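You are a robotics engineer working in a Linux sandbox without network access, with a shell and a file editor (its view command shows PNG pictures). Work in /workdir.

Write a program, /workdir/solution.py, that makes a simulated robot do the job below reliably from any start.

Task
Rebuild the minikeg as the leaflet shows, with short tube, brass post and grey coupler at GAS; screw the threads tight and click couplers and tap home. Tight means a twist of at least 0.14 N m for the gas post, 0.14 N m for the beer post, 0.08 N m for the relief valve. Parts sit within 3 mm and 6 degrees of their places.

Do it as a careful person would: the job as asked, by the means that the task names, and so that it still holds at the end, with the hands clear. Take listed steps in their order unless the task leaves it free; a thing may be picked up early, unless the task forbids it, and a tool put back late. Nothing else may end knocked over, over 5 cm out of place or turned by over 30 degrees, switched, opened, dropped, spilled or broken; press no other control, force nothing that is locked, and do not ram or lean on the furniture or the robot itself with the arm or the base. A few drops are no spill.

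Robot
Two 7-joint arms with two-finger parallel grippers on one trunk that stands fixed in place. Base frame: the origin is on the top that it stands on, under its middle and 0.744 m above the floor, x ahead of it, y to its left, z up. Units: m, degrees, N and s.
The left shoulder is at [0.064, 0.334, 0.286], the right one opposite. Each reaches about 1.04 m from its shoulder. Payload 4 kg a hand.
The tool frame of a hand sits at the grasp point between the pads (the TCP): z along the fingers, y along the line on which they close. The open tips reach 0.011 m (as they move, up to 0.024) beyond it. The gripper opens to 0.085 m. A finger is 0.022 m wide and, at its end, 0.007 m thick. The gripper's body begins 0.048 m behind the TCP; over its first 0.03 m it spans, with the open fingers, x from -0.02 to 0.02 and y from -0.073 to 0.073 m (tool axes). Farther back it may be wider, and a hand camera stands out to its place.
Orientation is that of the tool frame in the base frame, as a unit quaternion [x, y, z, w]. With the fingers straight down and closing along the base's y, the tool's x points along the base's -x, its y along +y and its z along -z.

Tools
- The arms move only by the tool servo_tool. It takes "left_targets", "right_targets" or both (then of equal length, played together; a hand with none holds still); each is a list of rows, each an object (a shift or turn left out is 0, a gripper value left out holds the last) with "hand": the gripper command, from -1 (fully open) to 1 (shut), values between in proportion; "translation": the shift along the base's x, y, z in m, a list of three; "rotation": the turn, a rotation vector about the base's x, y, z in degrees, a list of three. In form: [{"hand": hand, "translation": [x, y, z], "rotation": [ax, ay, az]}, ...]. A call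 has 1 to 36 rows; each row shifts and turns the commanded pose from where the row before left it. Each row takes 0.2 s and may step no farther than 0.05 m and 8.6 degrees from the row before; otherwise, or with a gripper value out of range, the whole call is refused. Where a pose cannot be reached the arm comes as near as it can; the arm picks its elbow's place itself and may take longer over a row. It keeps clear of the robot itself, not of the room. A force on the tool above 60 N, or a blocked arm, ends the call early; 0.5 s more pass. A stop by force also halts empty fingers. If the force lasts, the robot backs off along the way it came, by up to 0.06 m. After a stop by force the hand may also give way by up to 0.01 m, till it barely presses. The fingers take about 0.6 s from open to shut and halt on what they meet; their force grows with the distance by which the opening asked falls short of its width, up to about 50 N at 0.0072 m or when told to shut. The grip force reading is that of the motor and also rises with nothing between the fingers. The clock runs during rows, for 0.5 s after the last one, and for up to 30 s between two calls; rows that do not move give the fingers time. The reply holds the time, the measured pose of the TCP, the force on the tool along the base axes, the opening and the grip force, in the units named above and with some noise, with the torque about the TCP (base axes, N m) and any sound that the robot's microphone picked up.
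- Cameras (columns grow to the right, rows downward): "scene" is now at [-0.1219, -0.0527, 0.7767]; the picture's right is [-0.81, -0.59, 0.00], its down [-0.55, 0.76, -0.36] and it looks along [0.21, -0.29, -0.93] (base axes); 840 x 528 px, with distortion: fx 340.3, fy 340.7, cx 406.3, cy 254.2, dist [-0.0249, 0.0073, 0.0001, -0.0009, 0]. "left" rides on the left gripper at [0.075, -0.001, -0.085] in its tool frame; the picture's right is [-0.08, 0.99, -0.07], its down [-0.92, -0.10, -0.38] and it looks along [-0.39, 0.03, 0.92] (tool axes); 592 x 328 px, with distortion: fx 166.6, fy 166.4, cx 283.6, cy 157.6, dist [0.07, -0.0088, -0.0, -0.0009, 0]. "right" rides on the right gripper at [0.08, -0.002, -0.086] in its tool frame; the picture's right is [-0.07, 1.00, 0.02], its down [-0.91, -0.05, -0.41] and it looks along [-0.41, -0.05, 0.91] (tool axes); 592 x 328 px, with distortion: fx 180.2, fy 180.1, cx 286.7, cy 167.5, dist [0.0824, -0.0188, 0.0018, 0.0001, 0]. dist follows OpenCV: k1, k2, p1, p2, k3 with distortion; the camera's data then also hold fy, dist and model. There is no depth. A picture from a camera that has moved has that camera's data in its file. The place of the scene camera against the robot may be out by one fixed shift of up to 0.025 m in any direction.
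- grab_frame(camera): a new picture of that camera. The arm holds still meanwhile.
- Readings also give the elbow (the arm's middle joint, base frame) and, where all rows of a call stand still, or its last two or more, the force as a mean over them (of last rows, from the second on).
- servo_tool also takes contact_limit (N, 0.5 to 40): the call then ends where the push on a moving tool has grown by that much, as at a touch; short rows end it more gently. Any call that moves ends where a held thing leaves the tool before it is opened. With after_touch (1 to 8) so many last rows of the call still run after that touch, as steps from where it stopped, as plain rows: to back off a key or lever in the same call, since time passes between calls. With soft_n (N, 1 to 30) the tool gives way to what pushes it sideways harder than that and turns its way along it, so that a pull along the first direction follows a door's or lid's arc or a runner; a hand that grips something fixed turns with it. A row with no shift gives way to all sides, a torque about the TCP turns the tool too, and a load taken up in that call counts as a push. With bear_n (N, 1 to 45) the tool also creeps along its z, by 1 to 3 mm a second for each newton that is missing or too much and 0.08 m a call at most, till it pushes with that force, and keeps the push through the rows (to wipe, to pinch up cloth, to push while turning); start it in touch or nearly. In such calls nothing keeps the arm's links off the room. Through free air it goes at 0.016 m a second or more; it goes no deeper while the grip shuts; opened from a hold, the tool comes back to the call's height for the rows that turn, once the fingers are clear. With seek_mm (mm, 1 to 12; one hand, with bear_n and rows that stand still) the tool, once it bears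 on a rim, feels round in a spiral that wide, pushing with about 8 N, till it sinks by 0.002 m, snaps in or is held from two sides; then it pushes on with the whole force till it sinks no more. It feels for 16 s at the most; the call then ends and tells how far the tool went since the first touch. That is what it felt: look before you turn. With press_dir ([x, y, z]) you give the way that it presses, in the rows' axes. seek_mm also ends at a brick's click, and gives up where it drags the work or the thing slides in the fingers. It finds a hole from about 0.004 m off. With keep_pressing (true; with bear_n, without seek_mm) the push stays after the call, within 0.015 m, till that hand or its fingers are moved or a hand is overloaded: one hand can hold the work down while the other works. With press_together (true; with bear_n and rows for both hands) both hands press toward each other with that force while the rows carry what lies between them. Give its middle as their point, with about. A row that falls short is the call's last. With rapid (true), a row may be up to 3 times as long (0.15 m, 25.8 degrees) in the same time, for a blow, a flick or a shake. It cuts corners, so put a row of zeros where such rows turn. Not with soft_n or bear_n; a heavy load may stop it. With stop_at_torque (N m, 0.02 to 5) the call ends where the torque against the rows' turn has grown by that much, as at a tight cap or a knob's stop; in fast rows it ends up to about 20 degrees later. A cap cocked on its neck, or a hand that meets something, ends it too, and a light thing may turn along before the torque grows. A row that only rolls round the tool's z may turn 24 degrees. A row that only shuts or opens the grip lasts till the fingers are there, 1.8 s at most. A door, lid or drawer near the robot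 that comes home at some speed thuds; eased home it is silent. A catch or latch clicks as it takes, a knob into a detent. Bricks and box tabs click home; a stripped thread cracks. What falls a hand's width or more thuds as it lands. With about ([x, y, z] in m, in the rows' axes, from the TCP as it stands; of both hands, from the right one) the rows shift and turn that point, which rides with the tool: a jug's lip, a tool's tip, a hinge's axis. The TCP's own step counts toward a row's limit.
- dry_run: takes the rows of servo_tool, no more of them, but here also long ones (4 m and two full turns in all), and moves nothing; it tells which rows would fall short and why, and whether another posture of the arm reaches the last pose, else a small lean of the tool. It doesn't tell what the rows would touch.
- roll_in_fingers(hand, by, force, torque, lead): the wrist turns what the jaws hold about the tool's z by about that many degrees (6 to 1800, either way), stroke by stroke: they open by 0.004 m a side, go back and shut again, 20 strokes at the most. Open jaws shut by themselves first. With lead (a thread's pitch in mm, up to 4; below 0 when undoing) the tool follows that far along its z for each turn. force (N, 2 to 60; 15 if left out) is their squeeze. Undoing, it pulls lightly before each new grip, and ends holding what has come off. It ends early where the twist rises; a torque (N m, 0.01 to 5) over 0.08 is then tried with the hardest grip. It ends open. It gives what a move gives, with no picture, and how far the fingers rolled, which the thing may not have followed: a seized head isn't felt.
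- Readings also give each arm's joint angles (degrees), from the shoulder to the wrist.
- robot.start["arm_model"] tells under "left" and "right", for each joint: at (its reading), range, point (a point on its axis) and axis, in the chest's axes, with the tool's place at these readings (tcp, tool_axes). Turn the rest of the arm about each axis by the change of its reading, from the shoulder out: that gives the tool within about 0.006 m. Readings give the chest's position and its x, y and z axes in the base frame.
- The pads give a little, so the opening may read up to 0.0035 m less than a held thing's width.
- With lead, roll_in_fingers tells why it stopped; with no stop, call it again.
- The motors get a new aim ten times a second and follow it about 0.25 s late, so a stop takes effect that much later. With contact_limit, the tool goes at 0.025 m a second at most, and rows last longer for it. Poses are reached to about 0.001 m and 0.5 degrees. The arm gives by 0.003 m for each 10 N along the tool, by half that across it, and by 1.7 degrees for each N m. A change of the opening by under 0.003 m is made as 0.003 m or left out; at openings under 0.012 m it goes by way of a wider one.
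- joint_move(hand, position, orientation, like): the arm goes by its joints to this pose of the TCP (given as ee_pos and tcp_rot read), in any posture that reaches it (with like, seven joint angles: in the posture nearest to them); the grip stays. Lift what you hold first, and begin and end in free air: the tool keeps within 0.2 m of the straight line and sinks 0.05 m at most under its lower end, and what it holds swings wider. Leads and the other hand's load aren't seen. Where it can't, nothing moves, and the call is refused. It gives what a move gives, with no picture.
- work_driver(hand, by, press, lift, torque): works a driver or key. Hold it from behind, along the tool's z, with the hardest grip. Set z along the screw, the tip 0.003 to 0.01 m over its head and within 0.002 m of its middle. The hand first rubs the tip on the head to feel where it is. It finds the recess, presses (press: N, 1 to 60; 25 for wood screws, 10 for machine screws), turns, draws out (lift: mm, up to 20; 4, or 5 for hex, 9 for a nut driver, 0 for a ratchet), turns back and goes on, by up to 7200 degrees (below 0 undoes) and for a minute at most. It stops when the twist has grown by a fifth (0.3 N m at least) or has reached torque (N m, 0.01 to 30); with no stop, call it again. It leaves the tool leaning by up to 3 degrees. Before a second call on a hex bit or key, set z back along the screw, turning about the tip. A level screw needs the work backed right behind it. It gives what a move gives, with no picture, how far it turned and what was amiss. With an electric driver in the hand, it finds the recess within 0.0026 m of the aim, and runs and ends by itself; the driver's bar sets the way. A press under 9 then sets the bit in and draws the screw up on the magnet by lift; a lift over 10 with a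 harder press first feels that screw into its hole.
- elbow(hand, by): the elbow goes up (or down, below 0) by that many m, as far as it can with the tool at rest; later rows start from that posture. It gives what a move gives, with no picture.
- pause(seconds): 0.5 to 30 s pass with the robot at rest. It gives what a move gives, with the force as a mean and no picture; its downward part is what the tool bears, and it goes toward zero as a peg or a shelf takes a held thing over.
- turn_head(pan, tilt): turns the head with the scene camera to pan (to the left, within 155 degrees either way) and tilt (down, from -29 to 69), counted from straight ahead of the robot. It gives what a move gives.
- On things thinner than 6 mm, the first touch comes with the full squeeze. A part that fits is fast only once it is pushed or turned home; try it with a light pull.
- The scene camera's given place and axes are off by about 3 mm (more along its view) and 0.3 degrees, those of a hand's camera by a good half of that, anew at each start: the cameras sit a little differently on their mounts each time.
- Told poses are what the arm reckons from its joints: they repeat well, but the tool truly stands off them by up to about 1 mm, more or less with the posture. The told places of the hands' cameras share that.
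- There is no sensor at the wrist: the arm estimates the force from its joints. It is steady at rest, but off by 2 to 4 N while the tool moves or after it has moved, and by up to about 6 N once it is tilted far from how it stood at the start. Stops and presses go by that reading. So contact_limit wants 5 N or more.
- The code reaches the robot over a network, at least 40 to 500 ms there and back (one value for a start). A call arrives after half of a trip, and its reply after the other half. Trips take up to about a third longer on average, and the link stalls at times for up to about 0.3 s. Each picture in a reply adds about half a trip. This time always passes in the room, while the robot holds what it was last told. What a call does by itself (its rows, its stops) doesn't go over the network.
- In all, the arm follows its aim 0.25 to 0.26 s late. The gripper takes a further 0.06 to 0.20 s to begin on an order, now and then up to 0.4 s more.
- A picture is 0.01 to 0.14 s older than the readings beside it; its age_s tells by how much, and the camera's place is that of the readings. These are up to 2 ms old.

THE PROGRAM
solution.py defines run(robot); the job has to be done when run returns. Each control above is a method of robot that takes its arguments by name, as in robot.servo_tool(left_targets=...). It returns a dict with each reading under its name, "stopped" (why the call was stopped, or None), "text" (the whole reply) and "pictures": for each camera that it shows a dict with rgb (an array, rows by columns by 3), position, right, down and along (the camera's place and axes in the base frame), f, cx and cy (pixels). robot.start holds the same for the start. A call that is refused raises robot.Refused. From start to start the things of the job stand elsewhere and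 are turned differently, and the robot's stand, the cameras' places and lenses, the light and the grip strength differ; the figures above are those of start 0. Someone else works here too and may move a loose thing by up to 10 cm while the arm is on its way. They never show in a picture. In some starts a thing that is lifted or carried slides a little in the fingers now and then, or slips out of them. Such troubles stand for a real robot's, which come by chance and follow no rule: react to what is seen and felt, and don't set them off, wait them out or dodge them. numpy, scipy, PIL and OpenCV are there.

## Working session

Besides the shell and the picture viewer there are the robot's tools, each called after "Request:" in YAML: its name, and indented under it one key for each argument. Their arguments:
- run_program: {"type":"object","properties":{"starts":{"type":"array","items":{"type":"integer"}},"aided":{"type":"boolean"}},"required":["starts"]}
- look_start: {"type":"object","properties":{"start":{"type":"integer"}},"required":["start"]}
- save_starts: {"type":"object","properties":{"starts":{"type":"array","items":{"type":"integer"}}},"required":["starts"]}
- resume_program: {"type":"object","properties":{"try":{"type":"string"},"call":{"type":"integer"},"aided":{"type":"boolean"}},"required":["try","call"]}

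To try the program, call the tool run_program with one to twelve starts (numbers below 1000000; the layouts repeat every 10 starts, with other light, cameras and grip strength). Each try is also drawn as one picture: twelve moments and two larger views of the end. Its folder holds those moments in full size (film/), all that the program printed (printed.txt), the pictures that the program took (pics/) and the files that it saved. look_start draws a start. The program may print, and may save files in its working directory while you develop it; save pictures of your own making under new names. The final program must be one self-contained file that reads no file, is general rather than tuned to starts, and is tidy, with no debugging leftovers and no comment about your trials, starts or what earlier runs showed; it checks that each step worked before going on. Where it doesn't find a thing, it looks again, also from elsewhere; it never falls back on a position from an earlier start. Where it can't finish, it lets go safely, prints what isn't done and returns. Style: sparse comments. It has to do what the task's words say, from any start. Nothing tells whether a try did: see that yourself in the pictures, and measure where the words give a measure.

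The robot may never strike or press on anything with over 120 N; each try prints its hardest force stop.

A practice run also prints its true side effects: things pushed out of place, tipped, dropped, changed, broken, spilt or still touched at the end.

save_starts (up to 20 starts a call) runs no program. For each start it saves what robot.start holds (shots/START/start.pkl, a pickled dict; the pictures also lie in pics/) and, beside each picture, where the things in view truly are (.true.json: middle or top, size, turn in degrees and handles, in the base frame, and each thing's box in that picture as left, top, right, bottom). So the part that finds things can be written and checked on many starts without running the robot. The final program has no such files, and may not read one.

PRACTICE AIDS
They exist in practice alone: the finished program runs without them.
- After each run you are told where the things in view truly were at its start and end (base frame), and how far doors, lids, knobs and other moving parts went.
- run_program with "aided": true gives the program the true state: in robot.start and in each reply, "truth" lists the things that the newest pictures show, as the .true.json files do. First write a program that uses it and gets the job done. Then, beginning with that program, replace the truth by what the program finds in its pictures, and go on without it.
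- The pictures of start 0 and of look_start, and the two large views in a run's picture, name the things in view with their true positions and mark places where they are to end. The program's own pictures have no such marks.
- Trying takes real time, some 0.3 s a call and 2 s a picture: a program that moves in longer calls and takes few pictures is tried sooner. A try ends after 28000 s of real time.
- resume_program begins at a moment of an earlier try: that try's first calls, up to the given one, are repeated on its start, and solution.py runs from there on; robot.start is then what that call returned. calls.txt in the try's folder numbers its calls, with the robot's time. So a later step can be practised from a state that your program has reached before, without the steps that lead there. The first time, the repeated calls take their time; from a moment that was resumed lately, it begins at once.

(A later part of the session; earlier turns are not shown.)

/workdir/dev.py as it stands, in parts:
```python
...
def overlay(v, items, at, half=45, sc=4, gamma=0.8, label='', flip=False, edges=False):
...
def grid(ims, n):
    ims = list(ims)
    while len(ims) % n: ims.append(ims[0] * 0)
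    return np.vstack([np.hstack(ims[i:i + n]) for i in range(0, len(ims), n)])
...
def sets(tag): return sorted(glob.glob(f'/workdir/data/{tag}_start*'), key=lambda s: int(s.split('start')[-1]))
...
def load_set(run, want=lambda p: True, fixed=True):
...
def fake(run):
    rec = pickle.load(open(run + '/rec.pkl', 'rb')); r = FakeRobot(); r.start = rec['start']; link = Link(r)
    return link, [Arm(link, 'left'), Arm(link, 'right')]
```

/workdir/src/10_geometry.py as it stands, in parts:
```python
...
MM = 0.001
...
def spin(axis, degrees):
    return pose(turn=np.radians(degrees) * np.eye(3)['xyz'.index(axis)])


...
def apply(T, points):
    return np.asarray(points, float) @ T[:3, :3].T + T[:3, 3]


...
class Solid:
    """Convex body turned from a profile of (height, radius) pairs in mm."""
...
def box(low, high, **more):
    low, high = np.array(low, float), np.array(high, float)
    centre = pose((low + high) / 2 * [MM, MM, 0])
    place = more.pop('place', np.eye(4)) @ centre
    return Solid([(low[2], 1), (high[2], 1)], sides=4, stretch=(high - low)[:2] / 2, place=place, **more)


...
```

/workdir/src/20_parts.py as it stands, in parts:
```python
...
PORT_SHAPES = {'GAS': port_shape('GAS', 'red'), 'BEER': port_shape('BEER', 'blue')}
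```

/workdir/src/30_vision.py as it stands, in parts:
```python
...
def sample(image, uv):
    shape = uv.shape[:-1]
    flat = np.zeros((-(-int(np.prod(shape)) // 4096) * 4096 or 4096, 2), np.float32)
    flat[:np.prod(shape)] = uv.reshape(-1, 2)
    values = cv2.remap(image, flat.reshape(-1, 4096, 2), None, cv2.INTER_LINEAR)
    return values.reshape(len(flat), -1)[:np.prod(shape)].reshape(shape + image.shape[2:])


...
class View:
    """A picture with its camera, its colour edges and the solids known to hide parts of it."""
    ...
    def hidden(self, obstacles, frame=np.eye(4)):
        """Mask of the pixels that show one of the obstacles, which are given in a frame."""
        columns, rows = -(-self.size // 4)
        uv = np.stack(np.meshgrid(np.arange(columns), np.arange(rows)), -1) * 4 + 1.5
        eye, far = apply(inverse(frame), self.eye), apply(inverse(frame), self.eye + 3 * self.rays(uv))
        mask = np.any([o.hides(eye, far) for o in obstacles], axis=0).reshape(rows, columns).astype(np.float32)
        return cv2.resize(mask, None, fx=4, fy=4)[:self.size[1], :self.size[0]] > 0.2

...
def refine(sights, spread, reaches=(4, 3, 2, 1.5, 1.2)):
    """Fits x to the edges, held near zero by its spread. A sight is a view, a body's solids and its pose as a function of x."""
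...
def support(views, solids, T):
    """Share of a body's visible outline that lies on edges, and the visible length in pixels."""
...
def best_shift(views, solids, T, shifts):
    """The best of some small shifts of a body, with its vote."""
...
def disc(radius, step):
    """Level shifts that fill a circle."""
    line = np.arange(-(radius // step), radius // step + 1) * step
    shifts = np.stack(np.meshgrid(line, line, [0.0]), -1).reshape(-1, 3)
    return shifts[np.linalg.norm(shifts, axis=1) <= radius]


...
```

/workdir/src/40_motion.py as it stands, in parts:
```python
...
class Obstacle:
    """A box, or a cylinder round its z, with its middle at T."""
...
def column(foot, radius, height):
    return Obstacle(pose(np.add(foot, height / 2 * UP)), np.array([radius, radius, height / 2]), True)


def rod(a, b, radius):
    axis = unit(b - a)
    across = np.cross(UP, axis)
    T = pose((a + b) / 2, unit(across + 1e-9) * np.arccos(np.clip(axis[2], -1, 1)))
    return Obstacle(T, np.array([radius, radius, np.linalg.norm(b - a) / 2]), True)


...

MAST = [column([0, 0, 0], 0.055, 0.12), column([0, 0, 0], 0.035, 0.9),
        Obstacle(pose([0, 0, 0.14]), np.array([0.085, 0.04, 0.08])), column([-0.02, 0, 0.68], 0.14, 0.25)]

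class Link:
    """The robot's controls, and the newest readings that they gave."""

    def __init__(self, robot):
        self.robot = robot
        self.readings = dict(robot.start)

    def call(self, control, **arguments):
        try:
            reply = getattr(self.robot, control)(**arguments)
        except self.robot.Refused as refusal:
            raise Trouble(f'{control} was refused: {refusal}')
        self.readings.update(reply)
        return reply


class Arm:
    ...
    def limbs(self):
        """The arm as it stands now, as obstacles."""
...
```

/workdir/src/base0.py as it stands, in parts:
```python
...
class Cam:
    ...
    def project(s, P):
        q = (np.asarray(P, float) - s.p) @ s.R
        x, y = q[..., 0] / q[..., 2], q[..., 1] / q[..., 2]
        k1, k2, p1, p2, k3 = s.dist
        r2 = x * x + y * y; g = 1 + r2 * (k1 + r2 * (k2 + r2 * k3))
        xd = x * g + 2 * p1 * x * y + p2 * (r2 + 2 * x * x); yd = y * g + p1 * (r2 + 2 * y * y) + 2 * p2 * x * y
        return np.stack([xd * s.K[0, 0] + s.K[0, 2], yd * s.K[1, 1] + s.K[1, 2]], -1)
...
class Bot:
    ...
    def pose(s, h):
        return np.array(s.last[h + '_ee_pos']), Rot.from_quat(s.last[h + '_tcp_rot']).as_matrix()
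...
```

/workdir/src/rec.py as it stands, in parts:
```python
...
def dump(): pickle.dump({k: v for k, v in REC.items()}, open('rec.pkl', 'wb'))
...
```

View /workdir/v/a.png

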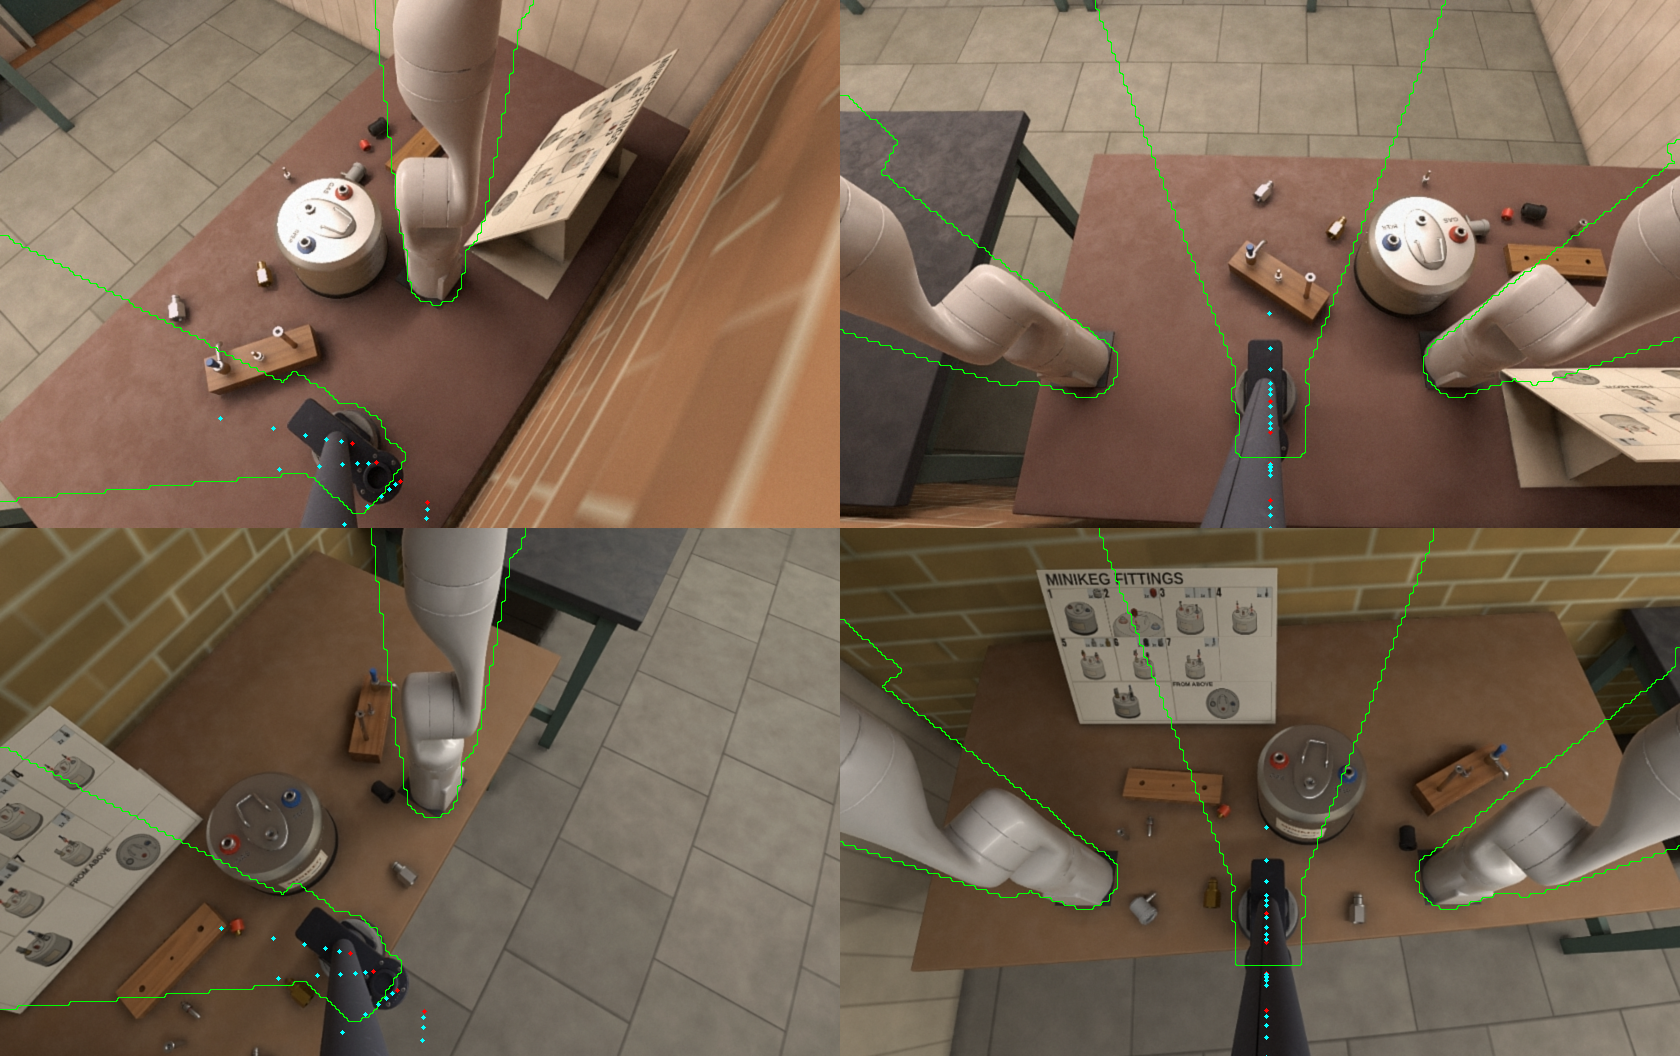

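View /workdir/v/b.png

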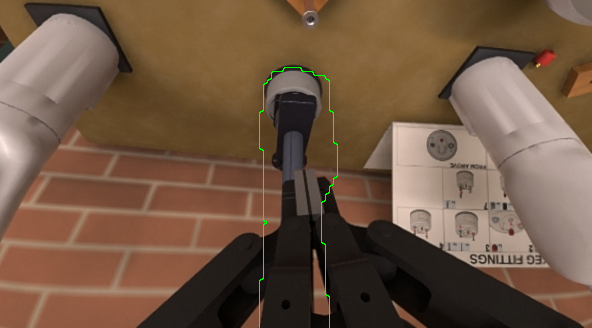

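```bash
cd /workdir; python3 - <<'E'
s=open('src/40_motion.py').read()
a=s.index("MAST = ["); b=s.index("class Link")
s=s[:a]+'''MAST = [column([0, 0, 0], 0.055, 0.12), Obstacle(pose([-0.005, 0, 0.14]), np.array([0.075, 0.04, 0.08])),
        rod(np.array([0, 0, 0.15]), np.array([-0.15, 0, 0.72]), 0.028), column([-0.14, 0, 0.68], 0.13, 0.25)]


'''+s[b:]
open('src/40_motion.py','w').write(s)
E
cat > t12.py <<'E'
from dev import *
ims=[]
for run in sets('013'):
    V,truth=load_set(run); link,arms=fake(run); V=[V[1],V[3],V[4]]
    for v in V:
        link.readings.update(v.read); v.usable[v.hidden(MAST[:3]+arms[0].limbs()+arms[1].limbs())]=0
    K=[t for t in truth if 'minikeg' in t['name']][0]; z=K['foot_top_z'][0]
    bodies=[(PORT_SHAPES['GAS']+PORT_SHAPES['BEER'],pose([*K['centre'][:2],z])@spin('z',K['yaw']))]
    for t in truth:
        if 'block' in t['name']:
            h=np.array(t['size'])*500; bodies.append(([box(-h,h)],pose(t['centre'])@spin('z',t['yaw'])@spin('x',t['tilt'])))
        if t['name']=='leaflet':
            L=pose([*t['centre'][:2],z])@spin('z',t['yaw']-90)@pose([0.0965,0,0]); LF=[box([-2,-210,0],[0,210,303],place=spin('y',-29))]; bodies.append((LF,L))
    best=max((sum(support(V,s,pose(d)@T)[0] for s,T in bodies),tuple(d)) for d in disc(0.02,0.005)); d=np.array(best[1])
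    x=refine([(v,s,lambda x,T=T:pose(d+x)@T) for v in V for s,T in bodies],[.01]*3,(6,4,3,2,1.5)); print(run[-2:],(d+x)*1000,[round(support(V,s,pose(d+x)@T)[0],2) for s,T in bodies])
    if len(ims)<8:
        for v in V: v.T=pose(-d-x)@v.T
        ims.append(overlay(V[0],bodies,apply(L,[-.08,0,.1]),190,1)); ims.append(overlay(V[2],[([box([-55,-55,-3],[55,55,0])],pose(arms[1].base))],arms[1].base,63.34,3))
cv2.imwrite('v/a.png',grid(ims,4))
E
python3 t12.py
```

```text
t0 [ 3.93  6.84 13.15] [np.float64(0.66), np.float64(0.47), np.float64(0.51)]
t1 [ -3.43 -16.12   3.07] [np.float64(0.22), np.float64(0.79)]
t2 [-4.    0.46  9.8 ] [np.float64(0.4), np.float64(0.53), np.float64(0.4)]
t3 [-2.35  0.35 11.03] [np.float64(0.46), np.float64(0.67), np.float64(0.5)]
t4 [ 0.76 -1.29  8.11] [np.float64(0.36), np.float64(0.0), np.float64(0.52)]
t5 [ 0.36 10.16  7.02] [np.float64(0.68), np.float64(0.8)]
t6 [ 5.79  4.33 10.93] [np.float64(0.48), np.float64(0.39), np.float64(0.53)]
t7 [-0.85  6.59  7.28] [np.float64(0.68), np.float64(0.65), np.float64(0.58)]
t8 [-3.14 10.67 10.14] [np.float64(0.63), np.float64(0.81), np.float64(0.71)]
t9 [-5.3  -4.04 12.09] [np.float64(0.68), np.float64(0.72), np.float64(0.74)]
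10 [-11.89   1.75   8.85] [np.float64(0.6), np.float64(0.32), np.float64(0.66)]
13 [-8.73  3.92 14.35] [np.float64(0.7), np.float64(0.84), np.float64(0.63)]
```

View /workdir/v/a.png

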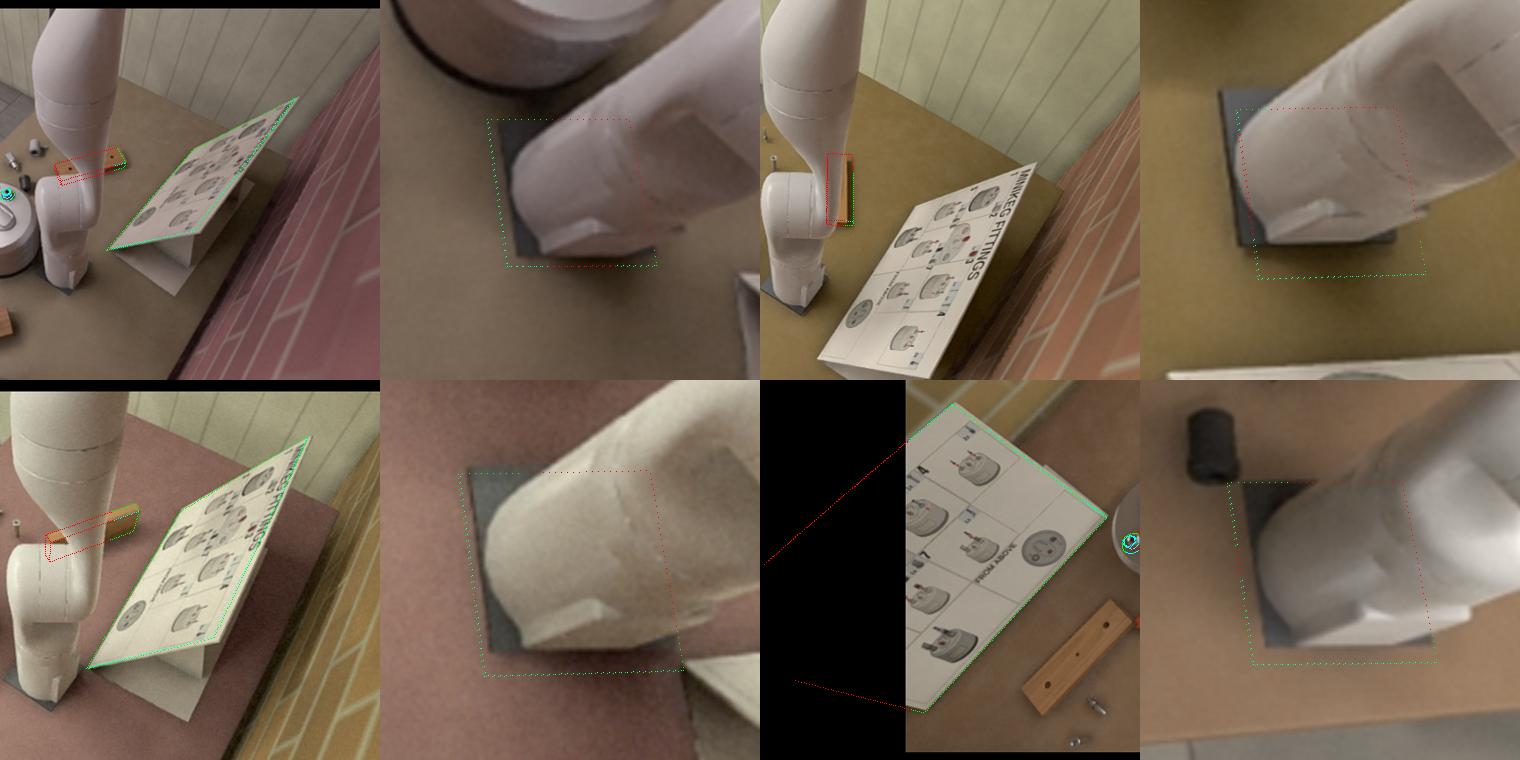

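```bash
cd /workdir; cat >> dev.py <<'E'
def layout_truth(run):
    n = int(run.split('start')[-1]) % 10
    return list(pickle.load(open(glob.glob(f'/workdir/runs/00[67]_start2{n}')[0] + '/rec.pkl', 'rb'))['truth'].values())
E
cat > t12.py <<'E'
from dev import *
ims=[];kims=[];HF={}
for run in sets('013'):
    V,_=load_set(run); truth=layout_truth(run); link,arms=fake(run); V=[V[1],V[3],V[4]]
    for v in V:
        link.readings.update(v.read); v.usable[v.hidden(MAST[:3]+arms[0].limbs()+arms[1].limbs())]=0
    K=[t for t in truth if 'minikeg' in t['name']][0]; z=K['foot_top_z'][0]; KT=pose([*K['centre'][:2],z])@spin('z',K['yaw'])
    bodies=[(PORT_SHAPES['GAS']+PORT_SHAPES['BEER'],KT)]
    for t in truth:
        if 'block' in t['name']:
            h=np.array(t['size'])*500; bodies.append(([box(-h,h)],pose(t['centre'])@spin('z',t['yaw'])@spin('x',t['tilt'])))
        if t['name']=='leaflet':
            L=pose([*t['centre'][:2],z])@spin('z',t['yaw']-90)@pose([0.0965,0,0]); size=t['size']
    best=max((sum(support(V,s,pose(d)@T)[0] for s,T in bodies),tuple(d)) for d in disc(0.02,0.004)); d=np.array(best[1])
    x=refine([(v,s,lambda x,T=T:pose(d+x)@T) for v in V for s,T in bodies],[.01]*3,(4,3,2,1.5,1.5))
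    for v in V: v.T=pose(-d-x)@v.T
    HF[run]=-d-x
    LF=[box([-1,-210,0],[0,210,303])]
    place=lambda y:L@pose([y[0],y[1],0])@spin('z',y[2])@spin('y',-29+y[3])@np.diag([1,1+y[4],1+y[5],1])
    y=refine([(v,LF,place) for v in V],[.003,.001,.3,3,.01,.02],(10,8,6,4,3,2,1.5))
    print(run[-2:],(d+x)*1000,size,y*[1000,1000,1,1,420,303],round(support(V,LF,place(y))[0],2))
    if len(ims)<4: ims.append(overlay(V[0],[(LF,place(y))],apply(L,[-.08,0,.1]),190,1))
    B=[Solid([(0,96),(8,96)]),Solid([(8,90),(125,90),(141,84)])]
    if len(kims)<4: kims.append(overlay(V[2],[(B,KT)],apply(KT,[0,0,.08]),95,2))
cv2.imwrite('v/a.png',grid(ims+kims,4)); pickle.dump(HF,open('headfix.pkl','wb'))
E
python3 t12.py
```

```text
t0 [-4.77  2.17 18.55] [0.42, 0.193, 0.265] [ 7.73  0.55  0.33 -1.39  7.57  0.62] 0.83
t1 [ -5.5  -13.98   5.57] [0.42, 0.193, 0.265] [13.21  6.11  0.18 -2.38 12.75  0.63] 0.7
t2 [7.49 4.92 2.67] [0.42, 0.193, 0.265] [-6.84 -2.49 -0.16 -0.35  3.27 -8.55] 0.49
t3 [-1.16 -0.13  4.63] [0.42, 0.193, 0.265] [-3.86 -3.8  -0.06 -3.02 10.42 -0.08] 0.74
t4 [-0.36 -0.53  0.49] [0.42, 0.193, 0.265] [ 6.81 -1.66  0.35 -0.3  -0.03 12.15] 0.84
t5 [-0.85 11.05  8.58] [0.42, 0.193, 0.265] [ 2.14 -1.35  0.16 -0.75  3.26 -1.01] 0.86
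t6 [6.39 2.58 8.72] [0.42, 0.193, 0.265] [ 1.73 -1.1  -0.18 -1.05  3.64  5.08] 0.84
t7 [-0.13  6.65  6.77] [0.42, 0.193, 0.265] [ 0.5  -1.79  0.24 -0.96 -0.12  3.01] 0.83
t8 [-1.89  9.42  7.8 ] [0.42, 0.193, 0.265] [ 2.63 -0.23 -0.08 -0.69 -1.78  2.91] 0.88
t9 [-3.54 -6.25  7.32] [0.42, 0.193, 0.265] [ 2.15 -0.52  0.1  -0.56 -0.52  3.93] 0.87
10 [-11.76   0.05   6.9 ] [0.42, 0.193, 0.265] [ 1.75 -0.21  0.37 -0.86 -1.94 -1.59] 0.87
13 [-8.37  4.34 10.21] [0.42, 0.193, 0.265] [-2.75 -1.03 -0.27 -0.31  2.2   1.33] 0.88
```

View /workdir/v/a.png

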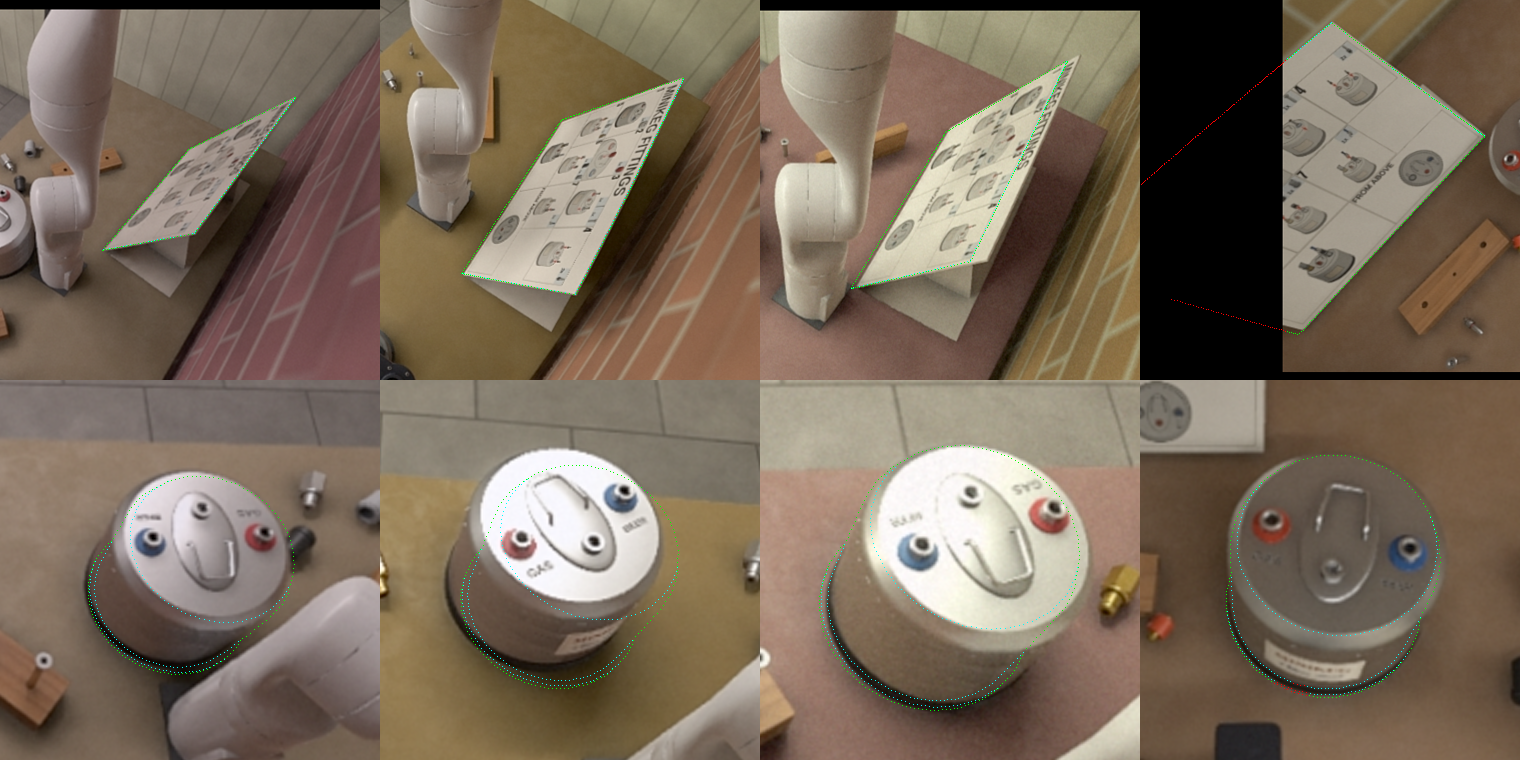

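```bash
cd /workdir; cat > t13.py <<'E'
from dev import *
ims=[]
K=[t for t in layout_truth('start5') if 'minikeg' in t['name']][0]; z=K['foot_top_z'][0]; KT=pose([*K['centre'][:2],z])@spin('z',K['yaw'])
P=PORT_SHAPES['GAS']+PORT_SHAPES['BEER']
B=[Solid([(0,96),(10,96)]),Solid([(10,95),(125,95),(141,84)]),Solid([(141,1),(144,1)],stretch=(28,55))]
o=[]
for i in range(4):
    d=pickle.load(open(f'runs/004_start5/keg{i}.pkl','rb')); v=View(d)
    _,T=best_shift([v],P,KT,disc(0.008,0.001))
    place=lambda x:pose(x[:3])@T@spin('z',x[3]); T=place(refine([(v,P,place)],[.003,.003,.003,1]))
    g=np.stack(np.meshgrid(np.arange(-95,95,.4),np.arange(95,-95,-.4),[144.]),-1)[:,:,0]*MM
    im=sample(v.rgb,v.project(apply(T,g)))[...,::-1].astype(np.uint8).copy()
    for k in range(-80,81,20):
        for j in range(-80,81,20): cv2.circle(im,(int((k+95)/.4),int((95-j)/.4)),1,(0,255,0),-1)
    if i<3: ims.append(im); o.append(overlay(v,[(B,T)],apply(T,[0,0,.12]),158.34,1.5))
cv2.imwrite('v/a.png',grid(ims+o,3))
E
python3 t13.py
```

```text
(no output)
```

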